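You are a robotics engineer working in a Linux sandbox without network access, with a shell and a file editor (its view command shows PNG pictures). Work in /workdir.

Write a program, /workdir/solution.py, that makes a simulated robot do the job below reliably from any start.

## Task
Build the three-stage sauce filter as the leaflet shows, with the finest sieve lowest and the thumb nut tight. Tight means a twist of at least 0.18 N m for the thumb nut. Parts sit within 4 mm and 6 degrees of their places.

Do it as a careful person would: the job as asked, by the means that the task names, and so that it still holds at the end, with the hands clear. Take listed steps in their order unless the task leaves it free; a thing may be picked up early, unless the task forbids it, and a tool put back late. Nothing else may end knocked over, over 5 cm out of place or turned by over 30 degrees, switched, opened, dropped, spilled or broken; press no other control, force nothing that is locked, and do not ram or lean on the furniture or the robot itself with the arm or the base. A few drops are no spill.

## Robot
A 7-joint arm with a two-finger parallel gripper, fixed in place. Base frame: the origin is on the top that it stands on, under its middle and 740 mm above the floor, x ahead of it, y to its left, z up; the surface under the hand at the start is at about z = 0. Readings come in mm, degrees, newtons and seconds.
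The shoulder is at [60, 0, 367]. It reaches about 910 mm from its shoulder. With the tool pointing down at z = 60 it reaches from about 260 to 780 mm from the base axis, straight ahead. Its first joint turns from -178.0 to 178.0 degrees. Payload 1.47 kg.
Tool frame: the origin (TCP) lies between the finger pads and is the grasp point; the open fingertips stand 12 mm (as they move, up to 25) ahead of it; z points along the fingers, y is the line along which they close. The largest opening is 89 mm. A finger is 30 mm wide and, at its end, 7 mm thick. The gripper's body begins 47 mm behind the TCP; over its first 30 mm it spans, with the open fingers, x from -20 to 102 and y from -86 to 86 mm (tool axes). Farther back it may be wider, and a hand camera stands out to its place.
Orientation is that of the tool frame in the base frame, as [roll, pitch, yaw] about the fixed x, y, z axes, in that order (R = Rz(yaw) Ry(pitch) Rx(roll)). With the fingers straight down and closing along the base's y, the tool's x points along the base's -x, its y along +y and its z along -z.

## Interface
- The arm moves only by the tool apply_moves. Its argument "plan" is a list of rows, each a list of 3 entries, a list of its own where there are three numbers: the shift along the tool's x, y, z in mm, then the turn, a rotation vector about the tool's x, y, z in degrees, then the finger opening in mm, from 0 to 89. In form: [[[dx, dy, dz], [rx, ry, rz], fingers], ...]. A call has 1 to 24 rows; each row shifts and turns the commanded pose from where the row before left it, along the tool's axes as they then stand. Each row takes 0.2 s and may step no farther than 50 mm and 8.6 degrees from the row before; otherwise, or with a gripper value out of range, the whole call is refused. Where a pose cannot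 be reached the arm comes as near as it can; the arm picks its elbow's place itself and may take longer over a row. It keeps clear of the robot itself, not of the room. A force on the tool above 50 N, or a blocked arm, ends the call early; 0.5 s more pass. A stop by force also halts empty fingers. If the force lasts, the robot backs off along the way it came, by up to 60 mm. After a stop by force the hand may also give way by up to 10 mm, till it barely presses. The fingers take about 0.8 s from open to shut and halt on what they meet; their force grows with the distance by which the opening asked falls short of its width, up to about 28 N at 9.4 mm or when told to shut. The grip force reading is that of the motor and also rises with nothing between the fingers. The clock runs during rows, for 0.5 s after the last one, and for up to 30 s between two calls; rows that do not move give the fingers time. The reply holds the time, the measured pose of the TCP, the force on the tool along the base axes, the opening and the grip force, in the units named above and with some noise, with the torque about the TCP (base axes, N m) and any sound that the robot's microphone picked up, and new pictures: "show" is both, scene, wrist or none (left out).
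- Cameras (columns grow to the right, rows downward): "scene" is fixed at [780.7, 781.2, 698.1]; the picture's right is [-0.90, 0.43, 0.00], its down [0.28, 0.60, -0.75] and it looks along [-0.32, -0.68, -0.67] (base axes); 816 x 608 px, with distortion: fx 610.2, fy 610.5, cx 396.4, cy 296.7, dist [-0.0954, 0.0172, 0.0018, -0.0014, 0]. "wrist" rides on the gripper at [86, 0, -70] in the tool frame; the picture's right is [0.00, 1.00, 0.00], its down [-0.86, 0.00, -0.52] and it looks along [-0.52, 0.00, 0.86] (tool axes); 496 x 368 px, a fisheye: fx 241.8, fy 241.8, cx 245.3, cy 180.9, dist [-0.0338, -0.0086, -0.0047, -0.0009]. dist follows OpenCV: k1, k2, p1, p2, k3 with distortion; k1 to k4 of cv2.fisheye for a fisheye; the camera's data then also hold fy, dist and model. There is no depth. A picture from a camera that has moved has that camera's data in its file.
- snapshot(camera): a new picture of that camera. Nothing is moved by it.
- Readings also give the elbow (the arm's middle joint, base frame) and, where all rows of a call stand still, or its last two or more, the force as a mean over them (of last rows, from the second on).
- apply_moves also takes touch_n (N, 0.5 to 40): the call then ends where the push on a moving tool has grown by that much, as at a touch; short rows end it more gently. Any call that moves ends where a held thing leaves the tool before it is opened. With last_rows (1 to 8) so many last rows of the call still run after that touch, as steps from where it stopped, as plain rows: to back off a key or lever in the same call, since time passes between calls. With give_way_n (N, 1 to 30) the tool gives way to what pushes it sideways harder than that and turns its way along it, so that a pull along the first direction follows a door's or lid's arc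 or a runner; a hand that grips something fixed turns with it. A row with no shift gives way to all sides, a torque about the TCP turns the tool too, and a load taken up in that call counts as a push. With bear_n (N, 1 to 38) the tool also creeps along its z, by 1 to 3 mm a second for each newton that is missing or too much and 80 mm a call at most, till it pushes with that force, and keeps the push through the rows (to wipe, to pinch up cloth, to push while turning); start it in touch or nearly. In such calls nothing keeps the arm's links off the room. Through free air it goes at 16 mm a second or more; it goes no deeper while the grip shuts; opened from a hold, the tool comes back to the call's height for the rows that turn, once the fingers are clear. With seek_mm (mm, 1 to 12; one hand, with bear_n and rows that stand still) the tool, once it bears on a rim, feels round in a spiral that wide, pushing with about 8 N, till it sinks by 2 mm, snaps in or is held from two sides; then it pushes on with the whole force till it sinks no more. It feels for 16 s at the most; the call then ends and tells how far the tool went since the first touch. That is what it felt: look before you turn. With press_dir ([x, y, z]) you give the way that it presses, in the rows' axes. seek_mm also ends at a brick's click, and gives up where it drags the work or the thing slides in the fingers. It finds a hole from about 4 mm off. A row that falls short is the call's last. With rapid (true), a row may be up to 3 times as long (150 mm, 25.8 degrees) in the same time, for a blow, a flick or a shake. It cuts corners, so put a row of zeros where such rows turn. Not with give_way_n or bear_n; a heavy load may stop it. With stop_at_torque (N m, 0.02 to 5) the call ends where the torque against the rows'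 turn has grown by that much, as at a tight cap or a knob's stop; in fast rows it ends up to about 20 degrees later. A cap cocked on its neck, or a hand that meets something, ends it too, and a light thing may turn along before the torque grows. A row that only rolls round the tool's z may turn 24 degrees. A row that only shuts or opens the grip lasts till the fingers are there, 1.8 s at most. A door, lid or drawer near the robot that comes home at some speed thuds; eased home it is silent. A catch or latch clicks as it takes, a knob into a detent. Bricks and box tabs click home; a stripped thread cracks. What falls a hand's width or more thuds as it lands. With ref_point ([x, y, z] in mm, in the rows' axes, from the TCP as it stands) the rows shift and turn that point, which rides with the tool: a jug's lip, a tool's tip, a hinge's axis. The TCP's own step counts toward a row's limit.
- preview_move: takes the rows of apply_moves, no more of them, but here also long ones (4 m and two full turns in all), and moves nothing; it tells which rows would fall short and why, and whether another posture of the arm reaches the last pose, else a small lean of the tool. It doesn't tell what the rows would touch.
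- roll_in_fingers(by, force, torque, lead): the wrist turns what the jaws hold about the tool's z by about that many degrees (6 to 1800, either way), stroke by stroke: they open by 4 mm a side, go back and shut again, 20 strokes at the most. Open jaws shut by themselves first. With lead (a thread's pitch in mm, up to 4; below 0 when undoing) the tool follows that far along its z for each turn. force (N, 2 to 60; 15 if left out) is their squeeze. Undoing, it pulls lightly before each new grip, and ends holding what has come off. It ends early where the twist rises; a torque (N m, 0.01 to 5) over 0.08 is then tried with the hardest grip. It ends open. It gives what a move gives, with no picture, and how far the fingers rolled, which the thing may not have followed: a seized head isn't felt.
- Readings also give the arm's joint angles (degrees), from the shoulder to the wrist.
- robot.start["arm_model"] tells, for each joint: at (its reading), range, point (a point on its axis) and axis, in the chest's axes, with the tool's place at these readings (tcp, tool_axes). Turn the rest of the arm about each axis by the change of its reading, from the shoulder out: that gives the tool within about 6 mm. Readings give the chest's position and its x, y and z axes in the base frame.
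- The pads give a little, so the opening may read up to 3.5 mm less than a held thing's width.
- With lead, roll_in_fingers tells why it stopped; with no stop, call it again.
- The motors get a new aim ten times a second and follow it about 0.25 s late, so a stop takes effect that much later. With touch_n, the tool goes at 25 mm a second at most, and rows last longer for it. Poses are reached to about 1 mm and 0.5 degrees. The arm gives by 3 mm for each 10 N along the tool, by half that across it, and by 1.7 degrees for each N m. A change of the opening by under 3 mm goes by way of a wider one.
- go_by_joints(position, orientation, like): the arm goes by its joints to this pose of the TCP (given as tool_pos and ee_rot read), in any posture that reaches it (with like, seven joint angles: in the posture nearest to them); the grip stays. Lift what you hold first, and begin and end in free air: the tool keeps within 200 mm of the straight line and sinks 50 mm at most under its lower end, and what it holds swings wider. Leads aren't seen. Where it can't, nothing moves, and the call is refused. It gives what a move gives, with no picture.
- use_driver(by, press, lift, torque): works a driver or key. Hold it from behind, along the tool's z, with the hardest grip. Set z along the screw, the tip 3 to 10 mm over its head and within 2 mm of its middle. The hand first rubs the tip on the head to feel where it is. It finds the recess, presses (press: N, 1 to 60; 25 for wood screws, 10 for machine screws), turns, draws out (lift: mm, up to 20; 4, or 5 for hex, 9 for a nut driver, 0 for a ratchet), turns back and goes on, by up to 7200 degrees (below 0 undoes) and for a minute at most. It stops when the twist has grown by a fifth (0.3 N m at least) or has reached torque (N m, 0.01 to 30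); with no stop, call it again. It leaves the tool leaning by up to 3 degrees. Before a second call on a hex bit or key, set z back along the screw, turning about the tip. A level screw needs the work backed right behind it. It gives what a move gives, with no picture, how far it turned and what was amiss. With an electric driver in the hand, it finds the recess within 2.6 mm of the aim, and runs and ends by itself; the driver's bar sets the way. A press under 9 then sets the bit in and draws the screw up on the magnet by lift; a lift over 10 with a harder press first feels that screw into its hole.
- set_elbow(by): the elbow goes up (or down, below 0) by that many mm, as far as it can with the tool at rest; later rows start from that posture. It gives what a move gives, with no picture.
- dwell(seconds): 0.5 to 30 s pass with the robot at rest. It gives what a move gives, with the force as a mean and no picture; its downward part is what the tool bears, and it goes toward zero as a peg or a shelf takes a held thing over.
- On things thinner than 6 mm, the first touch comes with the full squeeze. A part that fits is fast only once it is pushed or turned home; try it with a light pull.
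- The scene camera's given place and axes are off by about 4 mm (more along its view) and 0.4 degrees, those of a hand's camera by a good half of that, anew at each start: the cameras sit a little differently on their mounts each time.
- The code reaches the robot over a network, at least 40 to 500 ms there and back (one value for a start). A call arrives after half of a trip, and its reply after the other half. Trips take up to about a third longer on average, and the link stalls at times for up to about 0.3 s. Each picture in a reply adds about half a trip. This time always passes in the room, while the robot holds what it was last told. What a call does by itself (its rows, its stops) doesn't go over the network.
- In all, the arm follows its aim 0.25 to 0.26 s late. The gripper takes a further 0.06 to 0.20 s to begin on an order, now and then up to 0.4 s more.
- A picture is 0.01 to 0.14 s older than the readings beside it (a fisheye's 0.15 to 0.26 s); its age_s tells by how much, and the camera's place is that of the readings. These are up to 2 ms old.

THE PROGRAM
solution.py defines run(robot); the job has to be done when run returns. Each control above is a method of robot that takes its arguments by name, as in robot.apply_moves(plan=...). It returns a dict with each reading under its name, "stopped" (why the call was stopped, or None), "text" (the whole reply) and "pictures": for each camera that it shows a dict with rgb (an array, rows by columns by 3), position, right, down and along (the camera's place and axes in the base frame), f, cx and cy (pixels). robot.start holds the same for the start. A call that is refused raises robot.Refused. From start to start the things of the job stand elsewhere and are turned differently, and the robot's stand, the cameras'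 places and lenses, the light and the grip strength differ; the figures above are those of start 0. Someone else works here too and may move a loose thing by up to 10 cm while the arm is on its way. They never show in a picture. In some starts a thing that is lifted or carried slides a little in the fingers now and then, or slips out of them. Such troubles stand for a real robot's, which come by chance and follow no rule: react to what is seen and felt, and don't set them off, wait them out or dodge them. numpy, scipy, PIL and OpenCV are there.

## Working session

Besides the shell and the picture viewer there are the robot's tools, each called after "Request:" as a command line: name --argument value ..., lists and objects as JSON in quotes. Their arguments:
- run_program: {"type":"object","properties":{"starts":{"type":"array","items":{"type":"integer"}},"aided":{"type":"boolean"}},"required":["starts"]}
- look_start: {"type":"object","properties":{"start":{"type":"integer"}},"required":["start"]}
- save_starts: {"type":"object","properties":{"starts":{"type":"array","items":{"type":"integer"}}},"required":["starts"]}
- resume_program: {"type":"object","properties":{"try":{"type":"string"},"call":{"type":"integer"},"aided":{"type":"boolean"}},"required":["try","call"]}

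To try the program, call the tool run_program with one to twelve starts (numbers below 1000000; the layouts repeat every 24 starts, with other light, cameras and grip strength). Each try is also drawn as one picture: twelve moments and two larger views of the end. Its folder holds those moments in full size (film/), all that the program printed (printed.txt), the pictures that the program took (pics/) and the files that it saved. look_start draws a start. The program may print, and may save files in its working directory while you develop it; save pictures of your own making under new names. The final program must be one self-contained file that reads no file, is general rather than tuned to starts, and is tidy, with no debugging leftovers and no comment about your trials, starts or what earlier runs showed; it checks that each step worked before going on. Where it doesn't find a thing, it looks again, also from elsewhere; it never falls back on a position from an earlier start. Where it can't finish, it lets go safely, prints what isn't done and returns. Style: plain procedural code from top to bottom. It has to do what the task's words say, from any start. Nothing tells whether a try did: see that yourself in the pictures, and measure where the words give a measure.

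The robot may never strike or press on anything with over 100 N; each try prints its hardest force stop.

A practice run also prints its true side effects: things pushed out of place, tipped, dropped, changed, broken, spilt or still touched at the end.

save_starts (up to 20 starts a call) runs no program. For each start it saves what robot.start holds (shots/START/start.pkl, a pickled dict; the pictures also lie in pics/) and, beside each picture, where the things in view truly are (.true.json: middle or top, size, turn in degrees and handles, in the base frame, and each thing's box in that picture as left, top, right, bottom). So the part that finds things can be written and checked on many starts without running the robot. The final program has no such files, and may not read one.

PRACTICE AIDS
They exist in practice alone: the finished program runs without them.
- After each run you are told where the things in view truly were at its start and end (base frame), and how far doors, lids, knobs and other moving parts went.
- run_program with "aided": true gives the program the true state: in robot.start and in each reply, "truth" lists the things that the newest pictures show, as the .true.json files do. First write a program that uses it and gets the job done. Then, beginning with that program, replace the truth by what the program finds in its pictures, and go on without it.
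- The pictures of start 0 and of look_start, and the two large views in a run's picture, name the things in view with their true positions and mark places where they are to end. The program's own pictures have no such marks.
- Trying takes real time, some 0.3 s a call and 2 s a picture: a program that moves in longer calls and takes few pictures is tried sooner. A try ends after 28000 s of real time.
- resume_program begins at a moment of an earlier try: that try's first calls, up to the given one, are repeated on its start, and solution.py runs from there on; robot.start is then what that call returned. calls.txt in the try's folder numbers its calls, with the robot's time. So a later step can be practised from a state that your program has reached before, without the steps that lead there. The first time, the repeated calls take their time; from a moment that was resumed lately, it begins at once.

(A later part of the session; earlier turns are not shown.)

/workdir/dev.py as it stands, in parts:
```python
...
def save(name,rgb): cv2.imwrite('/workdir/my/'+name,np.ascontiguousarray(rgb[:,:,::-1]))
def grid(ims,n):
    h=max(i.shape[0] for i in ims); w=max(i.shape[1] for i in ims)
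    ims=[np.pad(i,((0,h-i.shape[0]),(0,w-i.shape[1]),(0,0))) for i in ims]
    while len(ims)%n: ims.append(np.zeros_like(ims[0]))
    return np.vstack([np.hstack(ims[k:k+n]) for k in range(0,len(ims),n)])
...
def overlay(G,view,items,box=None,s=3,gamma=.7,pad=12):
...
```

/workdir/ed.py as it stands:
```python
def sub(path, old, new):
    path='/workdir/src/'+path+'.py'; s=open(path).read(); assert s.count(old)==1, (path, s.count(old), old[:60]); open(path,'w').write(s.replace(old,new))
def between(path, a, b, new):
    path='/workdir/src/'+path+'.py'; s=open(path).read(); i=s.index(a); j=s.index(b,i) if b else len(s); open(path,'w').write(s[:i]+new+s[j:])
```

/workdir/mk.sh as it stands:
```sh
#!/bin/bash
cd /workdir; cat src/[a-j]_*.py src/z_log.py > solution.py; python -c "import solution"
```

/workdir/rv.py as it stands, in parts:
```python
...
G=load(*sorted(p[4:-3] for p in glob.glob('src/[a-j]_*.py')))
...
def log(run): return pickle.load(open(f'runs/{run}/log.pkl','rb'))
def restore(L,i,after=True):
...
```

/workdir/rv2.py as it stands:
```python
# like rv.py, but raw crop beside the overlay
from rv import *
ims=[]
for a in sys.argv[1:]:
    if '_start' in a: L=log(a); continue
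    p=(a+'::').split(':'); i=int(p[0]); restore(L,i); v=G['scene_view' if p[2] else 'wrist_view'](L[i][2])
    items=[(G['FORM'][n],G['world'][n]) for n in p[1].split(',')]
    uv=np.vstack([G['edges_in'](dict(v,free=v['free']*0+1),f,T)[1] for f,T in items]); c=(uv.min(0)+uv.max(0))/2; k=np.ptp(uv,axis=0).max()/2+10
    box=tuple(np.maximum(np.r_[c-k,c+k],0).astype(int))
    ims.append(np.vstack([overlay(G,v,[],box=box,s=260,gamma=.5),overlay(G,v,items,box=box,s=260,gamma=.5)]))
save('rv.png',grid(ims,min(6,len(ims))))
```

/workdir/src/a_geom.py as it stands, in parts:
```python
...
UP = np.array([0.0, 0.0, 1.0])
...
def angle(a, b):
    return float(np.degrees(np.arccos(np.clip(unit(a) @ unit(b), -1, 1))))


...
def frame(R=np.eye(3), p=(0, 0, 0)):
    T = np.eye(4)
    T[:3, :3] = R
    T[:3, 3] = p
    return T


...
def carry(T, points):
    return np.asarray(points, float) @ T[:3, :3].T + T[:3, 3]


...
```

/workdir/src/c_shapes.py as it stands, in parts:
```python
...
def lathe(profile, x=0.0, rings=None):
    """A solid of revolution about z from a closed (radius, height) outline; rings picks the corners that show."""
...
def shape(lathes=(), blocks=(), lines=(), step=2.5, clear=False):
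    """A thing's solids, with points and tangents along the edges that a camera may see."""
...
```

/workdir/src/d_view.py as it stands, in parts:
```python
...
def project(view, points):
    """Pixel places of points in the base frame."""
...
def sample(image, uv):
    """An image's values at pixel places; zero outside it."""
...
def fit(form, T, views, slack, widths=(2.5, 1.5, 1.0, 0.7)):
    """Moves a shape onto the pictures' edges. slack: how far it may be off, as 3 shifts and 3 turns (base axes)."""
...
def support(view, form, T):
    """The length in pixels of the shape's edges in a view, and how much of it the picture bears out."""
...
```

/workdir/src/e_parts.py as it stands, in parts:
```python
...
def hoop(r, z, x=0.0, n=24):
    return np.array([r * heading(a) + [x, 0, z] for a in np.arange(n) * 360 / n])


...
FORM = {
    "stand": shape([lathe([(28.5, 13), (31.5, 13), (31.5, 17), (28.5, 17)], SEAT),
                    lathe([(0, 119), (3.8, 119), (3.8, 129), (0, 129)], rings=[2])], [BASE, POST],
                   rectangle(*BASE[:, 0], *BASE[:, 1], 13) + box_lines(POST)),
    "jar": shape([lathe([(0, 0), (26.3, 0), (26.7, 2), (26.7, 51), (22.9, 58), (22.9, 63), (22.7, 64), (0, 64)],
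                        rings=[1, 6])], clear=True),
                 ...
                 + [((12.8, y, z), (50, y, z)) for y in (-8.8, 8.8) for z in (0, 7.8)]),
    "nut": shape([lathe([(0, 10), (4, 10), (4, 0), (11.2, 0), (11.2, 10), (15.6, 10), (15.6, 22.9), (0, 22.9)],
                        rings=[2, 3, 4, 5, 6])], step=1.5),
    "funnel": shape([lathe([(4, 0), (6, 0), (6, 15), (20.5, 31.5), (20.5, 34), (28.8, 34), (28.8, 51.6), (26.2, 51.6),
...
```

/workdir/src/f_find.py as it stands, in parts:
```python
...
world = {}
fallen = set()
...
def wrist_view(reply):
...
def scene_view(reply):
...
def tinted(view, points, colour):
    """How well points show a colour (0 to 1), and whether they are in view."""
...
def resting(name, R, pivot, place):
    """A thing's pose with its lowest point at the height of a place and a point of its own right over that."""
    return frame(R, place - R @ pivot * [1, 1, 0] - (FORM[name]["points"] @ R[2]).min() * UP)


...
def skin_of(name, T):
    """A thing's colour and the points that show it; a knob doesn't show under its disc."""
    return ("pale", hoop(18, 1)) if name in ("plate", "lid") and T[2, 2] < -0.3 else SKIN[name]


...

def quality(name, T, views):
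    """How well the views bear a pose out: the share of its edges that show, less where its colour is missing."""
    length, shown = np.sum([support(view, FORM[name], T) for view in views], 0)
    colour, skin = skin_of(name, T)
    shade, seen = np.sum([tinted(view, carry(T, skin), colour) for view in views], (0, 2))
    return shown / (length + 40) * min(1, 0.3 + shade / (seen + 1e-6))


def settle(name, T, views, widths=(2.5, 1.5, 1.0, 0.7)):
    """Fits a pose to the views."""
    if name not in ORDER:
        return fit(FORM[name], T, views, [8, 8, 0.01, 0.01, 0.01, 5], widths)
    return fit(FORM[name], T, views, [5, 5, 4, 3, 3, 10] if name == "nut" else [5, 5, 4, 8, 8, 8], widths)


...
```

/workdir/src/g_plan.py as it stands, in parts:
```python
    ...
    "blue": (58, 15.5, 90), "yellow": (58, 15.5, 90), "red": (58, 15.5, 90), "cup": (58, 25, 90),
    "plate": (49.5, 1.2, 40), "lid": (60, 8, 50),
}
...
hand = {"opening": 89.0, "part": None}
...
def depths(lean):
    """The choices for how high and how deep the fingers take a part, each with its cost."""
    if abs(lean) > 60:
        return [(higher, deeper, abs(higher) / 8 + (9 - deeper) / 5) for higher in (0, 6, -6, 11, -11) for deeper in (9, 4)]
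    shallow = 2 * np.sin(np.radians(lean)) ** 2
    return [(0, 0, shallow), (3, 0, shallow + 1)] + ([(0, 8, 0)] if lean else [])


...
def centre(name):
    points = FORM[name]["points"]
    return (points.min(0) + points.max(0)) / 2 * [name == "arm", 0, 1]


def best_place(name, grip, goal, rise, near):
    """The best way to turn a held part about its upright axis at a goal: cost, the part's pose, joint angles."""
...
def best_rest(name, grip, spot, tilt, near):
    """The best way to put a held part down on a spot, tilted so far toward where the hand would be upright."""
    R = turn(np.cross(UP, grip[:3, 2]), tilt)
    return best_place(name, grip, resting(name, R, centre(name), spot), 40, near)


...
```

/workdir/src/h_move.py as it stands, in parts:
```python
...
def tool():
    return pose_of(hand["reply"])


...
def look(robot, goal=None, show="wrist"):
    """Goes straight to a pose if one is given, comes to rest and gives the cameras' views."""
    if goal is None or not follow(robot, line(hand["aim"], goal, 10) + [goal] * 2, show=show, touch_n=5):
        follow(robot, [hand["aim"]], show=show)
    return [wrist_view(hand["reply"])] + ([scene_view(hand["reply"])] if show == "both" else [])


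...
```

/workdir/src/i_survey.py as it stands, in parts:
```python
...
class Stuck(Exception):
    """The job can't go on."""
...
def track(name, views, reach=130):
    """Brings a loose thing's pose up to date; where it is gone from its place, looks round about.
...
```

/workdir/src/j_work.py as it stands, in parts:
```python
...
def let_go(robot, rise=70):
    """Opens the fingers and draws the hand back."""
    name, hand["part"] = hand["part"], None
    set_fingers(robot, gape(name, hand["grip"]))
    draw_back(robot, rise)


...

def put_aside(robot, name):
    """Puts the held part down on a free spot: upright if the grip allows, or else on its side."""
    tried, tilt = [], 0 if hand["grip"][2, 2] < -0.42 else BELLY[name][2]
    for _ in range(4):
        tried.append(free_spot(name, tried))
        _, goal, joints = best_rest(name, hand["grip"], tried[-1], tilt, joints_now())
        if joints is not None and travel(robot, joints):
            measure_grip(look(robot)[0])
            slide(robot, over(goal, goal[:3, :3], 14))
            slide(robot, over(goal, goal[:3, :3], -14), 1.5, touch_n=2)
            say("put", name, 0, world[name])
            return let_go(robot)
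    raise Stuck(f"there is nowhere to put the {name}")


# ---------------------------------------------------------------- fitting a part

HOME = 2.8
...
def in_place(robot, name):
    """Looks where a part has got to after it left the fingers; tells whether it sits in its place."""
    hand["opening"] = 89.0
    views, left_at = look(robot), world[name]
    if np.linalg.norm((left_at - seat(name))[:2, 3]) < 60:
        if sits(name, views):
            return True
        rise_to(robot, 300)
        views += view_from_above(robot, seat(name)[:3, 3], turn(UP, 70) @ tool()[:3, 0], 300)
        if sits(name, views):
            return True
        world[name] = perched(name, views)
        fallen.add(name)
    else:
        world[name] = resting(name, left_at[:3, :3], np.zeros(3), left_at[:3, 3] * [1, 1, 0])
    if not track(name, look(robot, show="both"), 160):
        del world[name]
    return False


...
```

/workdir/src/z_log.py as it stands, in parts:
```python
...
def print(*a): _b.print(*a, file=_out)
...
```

```bash
cd /workdir && cat dev.py t14.py t32.py t28.py; cat src/x_t.py | head -80
```

```text
import pickle,json,numpy as np,cv2,sys
sys.path.insert(0,'/workdir/src')
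from a_geom import *
np.set_printoptions(precision=2,suppress=True,linewidth=170)
def start(s): return pickle.load(open(f'/workdir/shots/{s}/start.pkl','rb'))
def truth(s):
    d={}
    for c in ('wrist','scene'):
        for t in json.load(open(f'/workdir/shots/{s}/pics/000_{c}.true.json'))['things']: d[t['name']]=t
    return d
def proj(p,X):
    X=np.asarray(X,float); C=np.array([p['right'],p['down'],p['along']]); Y=(X-p['position'])@C.T
    z=np.maximum(Y[...,2],1e-3); x=Y[...,0]/z; y=Y[...,1]/z; k=p['dist']
    if p['model']=='fisheye':
        r=np.hypot(Y[...,0],Y[...,1])+1e-9; t=np.arctan2(r,Y[...,2]); td=t*(1+k[0]*t**2+k[1]*t**4+k[2]*t**6+k[3]*t**8)
        x=Y[...,0]/r*td; y=Y[...,1]/r*td
    else:
        r2=x*x+y*y; g=1+k[0]*r2+k[1]*r2**2+k[4]*r2**3
        x,y=x*g+2*k[2]*x*y+k[3]*(r2+2*x*x),y*g+k[2]*(r2+2*y*y)+2*k[3]*x*y
    return np.stack([x*p['f']+p['cx'],y*p['fy']+p['cy']],-1)
def ortho(p,z,x0,x1,y0,y1,s=1.):
    xs=np.arange(x0,x1,1/s); ys=np.arange(y1,y0,-1/s)
    X,Y=np.meshgrid(xs,ys); uv=proj(p,np.stack([X,Y,np.full_like(X,z)],-1)).astype(np.float32)
    return cv2.remap(p['rgb'],uv[...,0],uv[...,1],cv2.INTER_LINEAR)
def save(name,rgb): cv2.imwrite('/workdir/my/'+name,np.ascontiguousarray(rgb[:,:,::-1]))
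def grid(ims,n):
    h=max(i.shape[0] for i in ims); w=max(i.shape[1] for i in ims)
    ims=[np.pad(i,((0,h-i.shape[0]),(0,w-i.shape[1]),(0,0))) for i in ims]
    while len(ims)%n: ims.append(np.zeros_like(ims[0]))
    return np.vstack([np.hstack(ims[k:k+n]) for k in range(0,len(ims),n)])
def load(*names):
    g={}
    exec(''.join(open(f'/workdir/src/{n}.py').read() for n in names),g)
    return g
def pose_of(r): return frame(Rotation.from_euler('xyz', r['ee_rot'], degrees=True).as_matrix(), r['tool_pos'])
def plane_view(p,O,U,V,u0,u1,v0,v1,s,step=20,gamma=1):
    us=np.arange(u0,u1,1/s); vs=np.arange(v0,v1,1/s); A,B=np.meshgrid(us,vs)
    uv=proj(p,O+A[...,None]*U+B[...,None]*V).astype(np.float32)
    im=cv2.remap(p['rgb'],uv[...,0],uv[...,1],cv2.INTER_CUBIC)
    im=(255*(im/255.)**gamma).astype(np.uint8)
    if step:
      ov=im.copy()
      for u in range(int(np.ceil(u0/step))*step,int(u1),step):
        x=int(round((u-u0)*s)); cv2.line(ov,(x,0),(x,im.shape[0]),(255,0,0) if u else (255,255,0),1); cv2.putText(im,str(u),(x+2,10),0,.35,(255,255,0))
      for v in range(int(np.ceil(v0/step))*step,int(v1),step):
        y=int(round((v-v0)*s)); cv2.line(ov,(0,y),(im.shape[1],y),(255,0,0) if v else (255,255,0),1); cv2.putText(im,str(v),(0,y-2),0,.35,(255,255,0))
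      im=cv2.addWeighted(im,.7,ov,.3,0)
    return im
def overlay(G,view,items,box=None,s=3,gamma=.7,pad=12):
    uvs=[G['edges_in'](view,f,T)[1] for f,T in items]
    if box is None:
        a=np.vstack(uvs); lo=np.maximum(a.min(0)-pad,0).astype(int); hi=(a.max(0)+pad).astype(int); box=(*lo,*hi)
    im=view['rgb'][box[1]:box[3],box[0]:box[2]]
    if s>20: s=s/max(im.shape[:2])
    im=cv2.resize((255*(im/255.)**gamma).astype(np.uint8),None,fx=s,fy=s,interpolation=cv2.INTER_CUBIC)
    for k,uv in enumerate(uvs):
        for u in uv:
            cv2.circle(im,tuple(np.round(((u-box[:2]+.5)*s-.5)*16).astype(int).tolist()),14,[(255,0,255),(255,0,0),(0,0,255),(0,255,255)][k%4],-1,cv2.LINE_AA,4)
    return im
# offline: survey from logged pictures, compare with truth, then plan everything
from rv import *
import time,builtins
globals().update({k:v for k,v in G.items() if k not in('__builtins__',)})
NM={'stand':'sieve stand','blue':'fine blue sieve','yellow':'medium yellow sieve','red':'coarse red sieve','arm':'ring arm','sleeve':'long sleeve','lid':'feed cup lid','plate':'splash plate','nut':'thumb nut','funnel':'steel funnel','cup':'feed cup','jar':'catch jar'}
class Fake:
    Refused=KeyError
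    def __init__(s,L):
        s.start=L[0][2]; P=[e[2] for e in L[1:] if 'wrist' in e[2].get('pictures',{})]; s.last=s.start
        s.both=[r for r in P if 'scene' in r['pictures']][:3]; s.one=[r for r in P[:3] if 'scene' not in r['pictures']] or [s.both[1]]
        s.one+=s.one[-1:]*3
    def go_by_joints(s,**k): return s.last
    def apply_moves(s,show=None,**k):
        if show: s.last=(s.both if show=='both' else s.one).pop(0)
        return s.last
Q={}
def note(tag,n,q,T): Q[n]=q
def replay(run):
    L=log(run); R=Fake(L)
    for k in ('world','cameras','fitted','table','fallen'): G[k].clear()
    hand.update(opening=89.,part=None); G['say']=note; Q.clear()
    learn_arm(R.start); take_note(R.start,pose_of(R.start)); survey(R); return L
def plan_all():
    out=[]; q=np.array([0,0,0,110,0,60,0.]); t0=time.time()
    aw=awkward_parts(q); out.append(f'{time.time()-t0:.0f}s')
    for n in aw:
        p,_=choose_pick(n,False,q,[]); out.append(f'CLEAR {n} {p[0]:.0f}')
        if np.isfinite(p[0]): world[n]=resting(n,np.eye(3),centre(n),free_spot(n))
    for n in ORDER:
        if n not in world: world[n]=seat(n); continue
        p,d=choose_pick(n,True,q,[])
        if p[0]>6: out.append(f'{n} {p[0]:.0f}'+('' if d else ' aside'))
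        world[n]=seat(n)
    return ', '.join(out)
G['hunt']=lambda *a:False
if __name__=='__main__':
  for run in sys.argv[1:]:
    t0=time.time(); L=replay(run); s=int(run.split('start')[1]); tr=truth(s%24); out=[]
    for n,m in NM.items():
        if n not in world: out.append(f'{n} MISSING {Q.get(n,0):.2f}'); continue
        p=FORM[n]['points']; c=carry(world[n],(p.max(0)+p.min(0)*[1,1,0])/2); e=np.linalg.norm(c-tr[m]['centre']); t=angle(world[n][:3,2],UP); dt=min(abs(t-tr[m]['tilt']),abs(180-t-tr[m]['tilt']) if n=='sleeve' else 999)
        if e>4 or dt>5 or Q[n]<.36: out.append(f"{n} q{Q[n]:.2f} {e:.0f}mm tilt {t:.0f}/{tr[m]['tilt']}")
    pickle.dump((dict(world),dict(cameras)),open(f'my/world_{run}.pkl','wb'))
    print(run,f'{time.time()-t0:.0f}s stand {Q["stand"]:.2f}',[f'{Q[n]:.2f}' for n in('leaflet','left board','right board','holder')],' | '.join(out),' PLAN',plan_all(),flush=True)
# sequential measure_grip from the grip at shutting, against truth
from t14 import *
import re,collections
res=[]
for run in sys.argv[1:]:
    L=log(run); txt=open(f'runs/{run}/out.txt').read(); G['say']=note
    for m in re.finditer(r'#(\d+) t\d+ shut (\w+)',txt):
        i,n=int(m[1]),m[2]; restore(L,i)
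        if not hand['part']: continue
        p=FORM[n]['points']; c0=(p.max(0)+p.min(0)*[1,1,0])/2
        for j in range(i+1,len(L)):
            if L[j][3]['hand']['part']!=n: break
            r=L[j][2]
            if 'wrist' not in r.get('pictures',{}): continue
            t={t['name']:t for t in r.get('truth',[])}.get(NM[n])
            if t is None: continue
            hand['reply']=r; measure_grip(wrist_view(r)); T=world[n]; e=pose_of(r)[:3,:3].T@(t['centre']-carry(T,c0)); a=angle(T[:3,2],UP); tt=t['tilt']
            if abs(180-a-tt)<abs(a-tt): tt=180-tt
            res.append((n,np.linalg.norm(e),abs(a-tt),Q[n]))
            if np.linalg.norm(e)>2.6 or abs(a-tt)>2.5: print(run[4:],j,n,f'q{Q[n]:.2f}',e.round(1),f'{a:.0f}/{tt}')
for n in ORDER:
    a=np.array([r[1:] for r in res if r[0]==n]); print(n,len(a),a.mean(0).round(2),end=' | ')
print()
# plan check from the state after the survey
from t14 import *
import os
def after_survey(run):
    L=log(run)
    if os.path.exists(f'my/world_{run}.pkl'):
        w,c=pickle.load(open(f'my/world_{run}.pkl','rb')); learn_arm(L[0][2]); world.clear(); world.update(w)
        fs=far_side(); skew=np.median([(bearing(world[n][:3,0])-bearing(fs)+90)%180-90 for n in ("stand","leaflet","left board","right board") if n in world])
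        table['middle']=frame(turn(UP,bearing(fs)+skew),strip()[0][:3,3])
    else:
        i=next(i for i,e in enumerate(L) if e[3] and 'jar' in e[3]['world']); restore(L,i-1)
    fitted.clear(); return L
if __name__=='__main__':
  for run in sys.argv[1:]:
    after_survey(run); print(run,int(run.split('start')[1])%24,f"wall {bearing(table['middle'][:3,0]):.0f}",plan_all(),flush=True)

import pickle, time
def pose_of(r): return frame(Rotation.from_euler('xyz', r['ee_rot'], degrees=True).as_matrix(), r['tool_pos'])
S={}
def goj(robot, T):
    st=S['st']
    q=postures(T); c=strain(q)+((q-st['joint angles'])**2).sum(1)/200**2
    q=q[c.argmin()]
    S['st']=robot.go_by_joints(position=T[:3,3].tolist(),orientation=Rotation.from_matrix(T[:3,:3]).as_euler('xyz',degrees=True).tolist(),like=q.tolist())
def line(robot,T,g,**kw):
    T0=pose_of(S['st']); rv=rotvec(T0[:3,:3].T@T[:3,:3]); d=T[:3,3]-T0[:3,3]
    n=int(max(1,np.ceil(np.linalg.norm(d)/35),np.ceil(np.linalg.norm(rv)/6)))
    rows=[[((T0[:3,:3]@turn(rv,np.linalg.norm(rv)*i/n)).T@d/n).tolist(),(rv/n).tolist(),g] for i in range(n)]
    rows=rows+[[[0,0,0],[0,0,0],g]]*1
    for k in range(0,len(rows),24): S['st']=robot.apply_moves(plan=rows[k:k+24],**kw)
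    st=S['st'];print('  line',np.round(np.array(st['tool_pos'])-T[:3,3],1),np.round(rotvec(T[:3,:3].T@pose_of(st)[:3,:3]),2),st['stopped'],st['mean force'] if 'mean force' in st else None,st['opening'],st['gripper_force'])
def tip(g): return 12+np.sqrt(55**2-(g/2-9)**2)-42.04
def show(robot,parts):
    st=S['st']=robot.start; learn_arm(st); c=st['pictures']['scene']; out=[]
    def snap(tag,cam):
        out.append((tag,robot.snapshot(camera=cam)['pictures'][cam],S['st'])); pickle.dump(out,open('pics.pkl','wb'))
    D=np.diag([-1,1,-1.])
    def down(b): return turn(UP,b+180)@D
    # stand
    for b in (0,80,-80):
        for xy,z in (((458,28),150),):
            R=down(b); T=frame(R,np.array([*xy,z])-R@[45,0,0])
            goj(robot,shifted(T,[0,0,10])); snap('stand','wrist')
    for name,xy,tz,w,b in parts:
        print(name)
        R=down(b); T=frame(R,[*xy,tz+tip(w)]); H=frame(R,[*xy,230])
        line(robot,H,89)
        line(robot,frame(R,T[:3,3]+[0,0,50]-R@[45,0,0]),89); snap(name+' top','wrist')
        line(robot,shifted(T,[0,0,50]),min(89,w+22)); snap(name+' pre','wrist')
        line(robot,T,min(89,w+22)); line(robot,T,0); line(robot,H,0); snap(name+' held','wrist'); line(robot,frame(down(30),[500,300,330]),0)
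        for el in (0,55):
            z=unit(c['down'])*np.cos(np.radians(el))-unit(c['along'])*np.sin(np.radians(el)); y=unit(c['right']); y=unit(y-z*(y@z))
            for sg in (1,):
                Rs=np.array([np.cross(y*sg,z),y*sg,z]).T
                if sg==1: Rs=Rs@turn(UP,90 if name in ('arm',) else 180)
                else: continue
                Ts=frame(Rs,c['position']+c['along']*(290 if el==0 else 300)-z*35)
                try: goj(robot,Ts); snap(name+' show','scene')
                except Exception as e: print('refused',e)
        try: goj(robot,frame(down(30),[500,300,330]))
        except Exception as e: print('refused',e)
        line(robot,frame(R,[400,H[1,3]/2,260]),0); line(robot,H,0); line(robot,shifted(T,[0,0,1]),0); line(robot,shifted(T,[0,0,1]),min(89,w+22)); line(robot,H,min(89,w+22))
    for b in (0,90,-70):
        R=down(b); T=frame(R,np.array([578,92,60])-R@[45,0,0])
        goj(robot,shifted(T,[0,0,170])); 
        if b!=0: T=shifted(T,[0,0,20])
        line(robot,T,40); snap('nut','wrist'); line(robot,shifted(T,[0,0,170]),40)

TAB={0: [[338.3, 327.7], [610.0, 356.0], [501.0, 168.0], [329.0, -8.0]], 1: [[402.0, -211.1], [699.0, 337.0], [513.0, 182.0], [366.0, -5.0]], 2: [[344.8, 274.6], [656.0, 360.0], [489.0, 156.0], [325.0, 8.0]], 3: [[379.5, 97.0], [622.0, 282.0], [450.0, 133.0], [296.0, -30.0]], 4: [[168.0, -356.0], [228.0, -131.0], [266.0, -349.0], [242.0, -593.0]], 5: [[347.3, -249.2], [344.0, 21.0], [507.0, -133.0], [643.0, -336.0]], 6: [[213.7, 320.2], [688.0, 353.0], [536.0, 202.0], [350.0, -18.0]], 7: [[313.8, 345.0], [638.0, 278.0], [457.0, 145.0], [284.0, -68.0]], 8: [[527.9, -81.3], [652.0, 389.0], [484.0, 238.0], [339.0, 53.0]], 9: [[399.2, 336.8], [683.0, 334.0], [506.0, 157.0], [334.0, -15.0]], 10: [[461.9, -22.9], [326.0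, 44.0], [483.0, -147.0], [654.0, -305.0]], 11: [[513.9, -93.7], [616.0, 385.0], [490.0, 225.0], [319.0, 92.0]], 12: [[211.3, 364.5], [639.0, 364.0], [510.0, 142.0], [308.0, -36.0]], 13: [[392.7, -284.5], [304.0, 13.0], [499.0, -132.0], [648.0, -295.0]], 14: [[433.3, 312.1], [670.0, 306.0], [502.0, 131.0], [327.0, -4.0]], 15: [[451.3, -103.0], [660.0, 322.0], [501.0, 171.0], [330.0, -12.0]], 16: [[421.3, -173.7], [571.0, 238.0], [404.0, 70.0], [264.0, -105.0]], 17: [[462.5, 0.6], [305.0, 31.0], [476.0, -130.0], [645.0, -306.0]], 18: [[428.4, 127.1], [632.0, 260.0], [454.0, 125.0], [284.0, -70.0]], 19: [[332.5, 347.0], [672.0, 280.0], [463.0, 92.0], [271.0, -84.0]], 20: [[411.7, 307.9], [672.0, 400.0], [478.0, 221.0], [273.0, 17.0]], 21: [[442.7, 298.4], [595.0, 225.0], [424.0, 65.0], [236.0, -76.0]], 22: [[477.9, -238.5], [642.0, 352.0], [500.0, 154.0], [329.0, -14.0]], 23: [[294.7, -342.1], [300.0, 51.0], [492.0, -159.0], [656.0, -315.0]]}
def run(robot):
    st=S['st']=robot.start; learn_arm(st)
    key=min(TAB,key=lambda k:np.hypot(*(np.array(TAB[k][0])-st['tool_pos'][:2])))
    print('layout',key,st['tool_pos'],st['pictures']['scene']['f'])
    if key==21:
        P=[('lid',(306,11),27,18,0),('plate',(256,-96),30,12,-25),('yellow',(249,-242),13,58,-50),('cup',(203,-172),38,58,-50),('funnel',(488,243),51,58,-30),('sleeve',(522,170),72,26,-20),('jar',(722,223),40,54,20),('arm',(612,228),19,26,45)]
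        return show(robot,P)
    _,a,c,b=[np.array([*v,0]) for v in TAB[key]]
    u=unit(a-b); n=np.cross(UP,u)
    if n@(c-[60,0,0])>0: n=-n
    pts=[a,c,b]
    if np.linalg.norm(a-st['tool_pos'])>np.linalg.norm(b-st['tool_pos']): pts=pts[::-1]
    for p in pts:
        r=p-[60,0,0]; p=[60,0,0]+unit(r)*np.clip(np.linalg.norm(r),300,620)
        R=np.array([-n,np.cross(-UP,-n),-UP]).T
        goj(robot,frame(R,p+[0,0,290]))
        robot.apply_moves(plan=[[[0,0,0],[0,0,0],89]],show='both')
```

```bash
cd /workdir && cat rv.py && python rv2.py 014_start58 105:nut 106:nut 111:nut 155:nut 014_start48 $(grep -m1 "track nut" runs/014_start48/out.txt | sed 's/#\([0-9]*\).*/\1/'):nut $(grep -m1 "close nut" runs/014_start48/out.txt | sed 's/#\([0-9]*\).*/\1/'):nut
```

```text
# view logged wrist pictures with the state the program had just after: rv.py run call:names ...
from dev import *
import glob
G=load(*sorted(p[4:-3] for p in glob.glob('src/[a-j]_*.py')))
G['say']=lambda *a:None
def log(run): return pickle.load(open(f'runs/{run}/log.pkl','rb'))
def restore(L,i,after=True):
    st=L[min(i+1,len(L)-1) if after else i][3]
    G['learn_arm'](L[0][2])
    for k in ('world','cameras','hand'): G[k].clear(); G[k].update(st[k])
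    G['fallen'].clear(); G['fallen'].update(st.get('fallen',())); G['table'].clear(); G['table'].update(st.get('table',{}))
    if 'table' not in st and 'leaflet' in G['world']:
        fs=G['far_side'](); skew=np.median([(bearing(G['world'][n][:3,0])-bearing(fs)+90)%180-90 for n in ("stand","leaflet","left board","right board") if n in G['world']])
        G['table']['middle']=frame(turn(UP,bearing(fs)+skew),G['strip']()[0][:3,3])
    G['fitted'][:]=st['fitted']; G['hand']['reply']=L[i][2]
def tile(L,i,names,cam='wrist',size=400,pad=25):
    restore(L,i); v=G[cam+'_view'](L[i][2])
    items=[(G['FORM'][n],G['world'][n]) for n in names if n in G['world']]
    im=overlay(G,v,items,s=size,pad=pad) if items else cv2.resize(v['rgb'],None,fx=size/v['rgb'].shape[1],fy=size/v['rgb'].shape[1],interpolation=cv2.INTER_AREA)
    cv2.putText(im,str(i),(2,12),0,.45,(255,255,0)); return im
if __name__=='__main__':
    ims=[]
    for a in sys.argv[1:]:
        if '_start' in a: L=log(a); continue
        p=(a+'::').split(':'); ims.append(tile(L,int(p[0]),p[1].split(','),'scene' if p[2] else 'wrist'))
    save('rv.png',grid(ims,min(4,len(ims))))
```

View /workdir/my/rv.png

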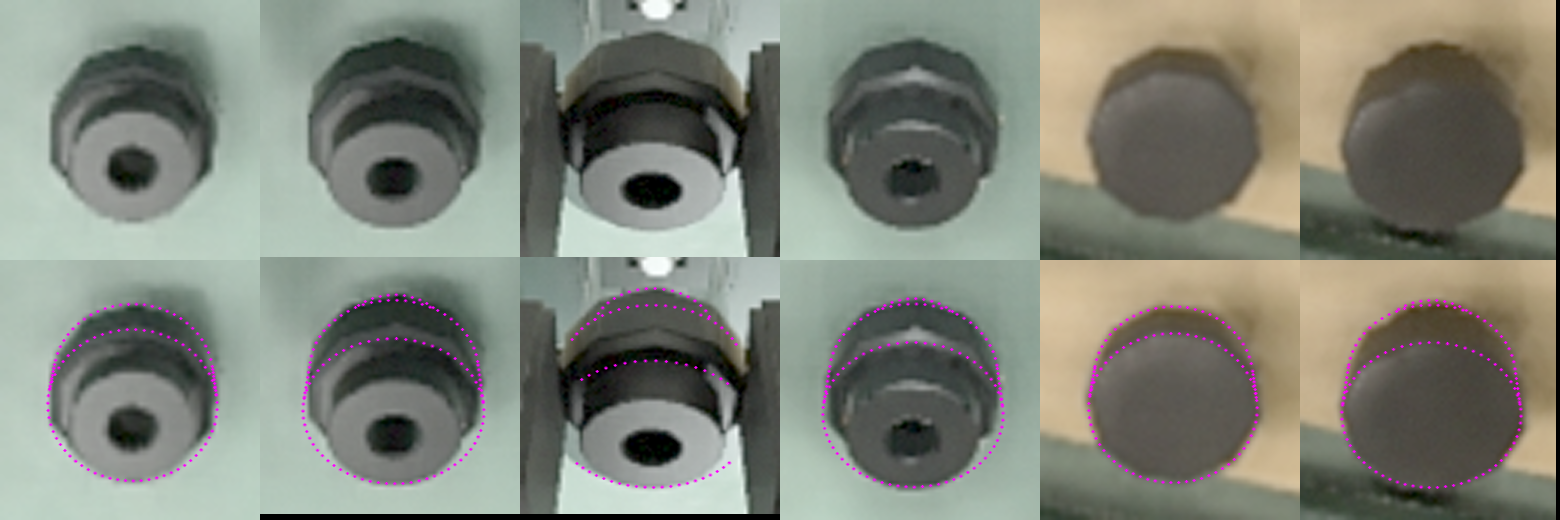

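```bash
cd /workdir && cat > t34.py <<'E'
from t14 import *
L=log('014_start58'); ims=[]
for i in (105,106,154,155):
    restore(L,i); v=wrist_view(L[i][2]); t={t['name']:t for t in L[i][2]['truth']}['thumb nut']; print(t['centre'],t['size'],t['tilt'])
    T=frame(np.diag([1.,-1,-1]),np.array(t['centre'])+[0,0,11.45])
    T2=fit(FORM['nut'],T,[v],[4,4,.01,.01,.01,5]); print(T2[:3,3]-T[:3,3],quality('nut',T2,[v]),support(v,FORM['nut'],T2))
    ims.append(overlay(G,v,[(FORM['nut'],T2)],s=400,gamma=.5,pad=6))
save('rv.png',grid(ims,4))
E
python t34.py
```

```text
[334.0, 221.0, 12.0] [34.0, 34.0, 23.0] 180
[ 0.64 -0.12  0.  ] 0.4761311091521649 [311.05 167.15]
[334.0, 221.0, 12.0] [34.0, 34.0, 23.0] 180
[0.37 0.01 0.  ] 0.4957271812935701 [382.74 209.56]
[388.0, -302.0, 12.0] [34.0, 34.0, 23.0] 180
[0.73 0.05 0.  ] 0.4082851978637275 [308.29 142.2 ]
[388.0, -302.0, 12.0] [34.0, 34.0, 23.0] 180
[0.71 0.31 0.  ] 0.4094144133412832 [378.07 171.16]
```

View /workdir/my/rv.png

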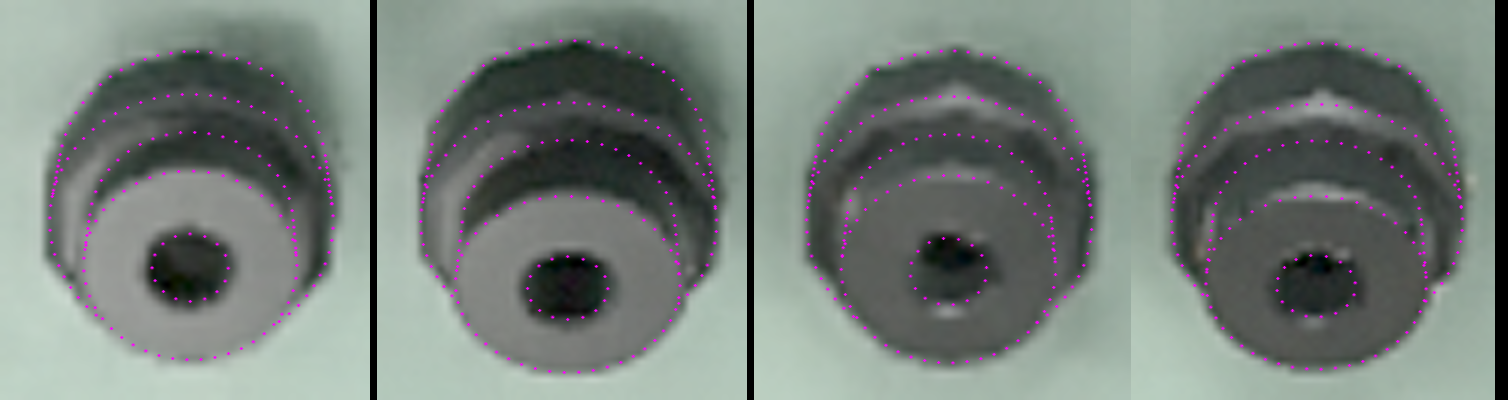

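```bash
cd /workdir && cat > /tmp/e.py <<'E'
from ed import *
sub('e_parts','''shape([lathe([(0, 10), (4, 10), (4, 0), (11.2, 0), (11.2, 10), (15.6, 10), (15.6, 22.9), (0, 22.9)],
                        rings=[2, 3, 4, 5, 6])], step=1.5)''','''shape([lathe([(0, 10), (4.5, 10), (4.5, 0), (11.2, 0), (11.2, 10), (15.6, 10), (15.6, 22.9), (0, 22.9)],
                        rings=[2, 3, 5, 6])], step=1.5)''')
between('f_find','def quality(','def settle(','''def hole_shows(T, view):
    """Whether a view shows the dark hole in the nut's underside."""
    hole, face = (sample(view["rgb"], project(view, carry(T, hoop(r, 0)))).mean(1) for r in (2, 8))
    return angle(T[:3, 3] - view["T"][:3, 3], T[:3, 2]) < 60 and hole.mean() < 0.8 * np.percentile(face, 15)


def quality(name, T, views):
    """How well the views bear a pose out: the share of its edges that show, less where its colour is missing."""
    length, shown = np.sum([support(view, FORM[name], T) for view in views], 0)
    colour, skin = skin_of(name, T)
    shade, seen = np.sum([tinted(view, carry(T, skin), colour) for view in views], (0, 2))
    marked = name == "nut" and any(hole_shows(T, view) for view in views)
    return shown / (length + 40) * min(1, 0.3 + shade / (seen + 1e-6)) * (1.5 if marked else 1)


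''')
sub('g_plan','for deeper in (9, 4)]','for deeper in (9, 4, 0)]')
sub('g_plan','"lid": (60, 8, 50)','"lid": (60, 8, 70)')
sub('g_plan','''    return best_place(name, grip, resting(name, R, centre(name), spot), 40, near)''','''    return best_place(name, grip, resting(name, R, centre(name), spot + (6 if tilt else 0) * UP), 40, near)''')
sub('j_work','''            return let_go(robot)
    raise Stuck(f"there is nowhere''','''            let_go(robot)
            if tilt or name == "funnel":
                fallen.add(name)
                find_after_fall(robot, name)
            return
    raise Stuck(f"there is nowhere''')
sub('j_work','''def put_aside(robot, name):''','''def find_after_fall(robot, name):
    """Looks how a part has come to rest, round about where it is thought to be."""
    hand["opening"] = 89.0
    if not track(name, look(robot, show="both"), 160):
        del world[name]


def put_aside(robot, name):''')
sub('j_work','''    if not track(name, look(robot, show="both"), 160):
        del world[name]
    return False
''','''    find_after_fall(robot, name)
    return False
''')
E
python /tmp/e.py; ./mk.sh; cat > t35.py <<'E'
from t14 import *
L=log('014_start58')
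for i in (35,38,45,102,105,106,154,155):
    if 'wrist' not in L[i][2].get('pictures',{}): continue
    restore(L,i,False); hand['reply']=L[i][2]; fallen.add('nut'); v=[wrist_view(L[i][2])]+([scene_view(L[i][2])] if 'scene' in L[i][2]['pictures'] else [])
    t={t['name']:t for t in L[i][2]['truth']}['thumb nut']
    G['say']=lambda tag,n,q,T: print('   ',tag,f'{q:.2f}',T[:3,3].round(1) if T is not None else None,f'{angle(T[:3,2],UP):.0f}' if T is not None else None)
    print(i,t['centre'],t['tilt'],tool()[:3,3]); t0=time.time(); track('nut',v[:1]); print('  ->',f"{angle(world['nut'][:3,2],UP):.0f}",world['nut'][:3,3],f'{time.time()-t0:.1f}s')
    if i==155:
        from t29 import *
E
python t35.py
```

```text
35 [367.0, 352.0, 12.0] 180 [338.8 263.7 193.8]
    track 0.00 [341.3 258.9  10. ] 0
       search 0.80 [366.6 350.6  26.4] 178
  -> 180 [366.41 347.41  32.9 ] 0.3s
38 [367.0, 352.0, 12.0] 180 [368.  340.5  77.3]
    track 0.52 [366.9 356.4  10.2] 56
       search 0.80 [367.1 350.8  24.4] 177
  -> 180 [367.02 352.92  22.9 ] 0.4s
45 [367.0, 352.0, 12.0] 180 [367.3 332.8  77. ]
    track 0.34 [366.8 358.    4.2] 54
       search 0.51 [367.2 352.2  23.2] 178
  -> 180 [367.19 352.87  22.9 ] 1.0s
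102 [334.0, 221.0, 12.0] 180 [363.7 191.  134.6]
    track 0.05 [336.7 213.8  21.5] 64
       search 0.82 [337.5 221.5  31. ] 175
  -> 180 [336.71 221.2   32.9 ] 0.3s
105 [334.0, 221.0, 12.0] 180 [336.8 221.3 120.6]
    track 0.49 [331.8 223.6  -0. ] 0
       search 0.90 [332.9 222.7  28.5] 179
  -> 180 [331.46 224.12  32.9 ] 0.3s
106 [334.0, 221.0, 12.0] 180 [333.5 222.9  69.1]
    track 0.42 [331.5 224.    0. ] 0
       search 0.91 [332.9 222.7  26.5] 178
  -> 180 [334.59 220.72  22.9 ] 0.3s
154 [388.0, -302.0, 12.0] 180 [ 386.5 -305.1  120.7]
    track 0.47 [ 386.5 -305.3   -0. ] 0
       search 0.76 [ 387.1 -304.3   28.2] 177
  -> 180 [ 385.99 -306.15   32.9 ] 0.3s
155 [388.0, -302.0, 12.0] 180 [ 386.  -304.1   71.3]
    track 0.45 [ 386.4 -305.2    0. ] 0
       search 0.79 [ 387.1 -304.1   26.8] 177
  -> 180 [ 388.94 -301.31   22.9 ] 0.4s
```

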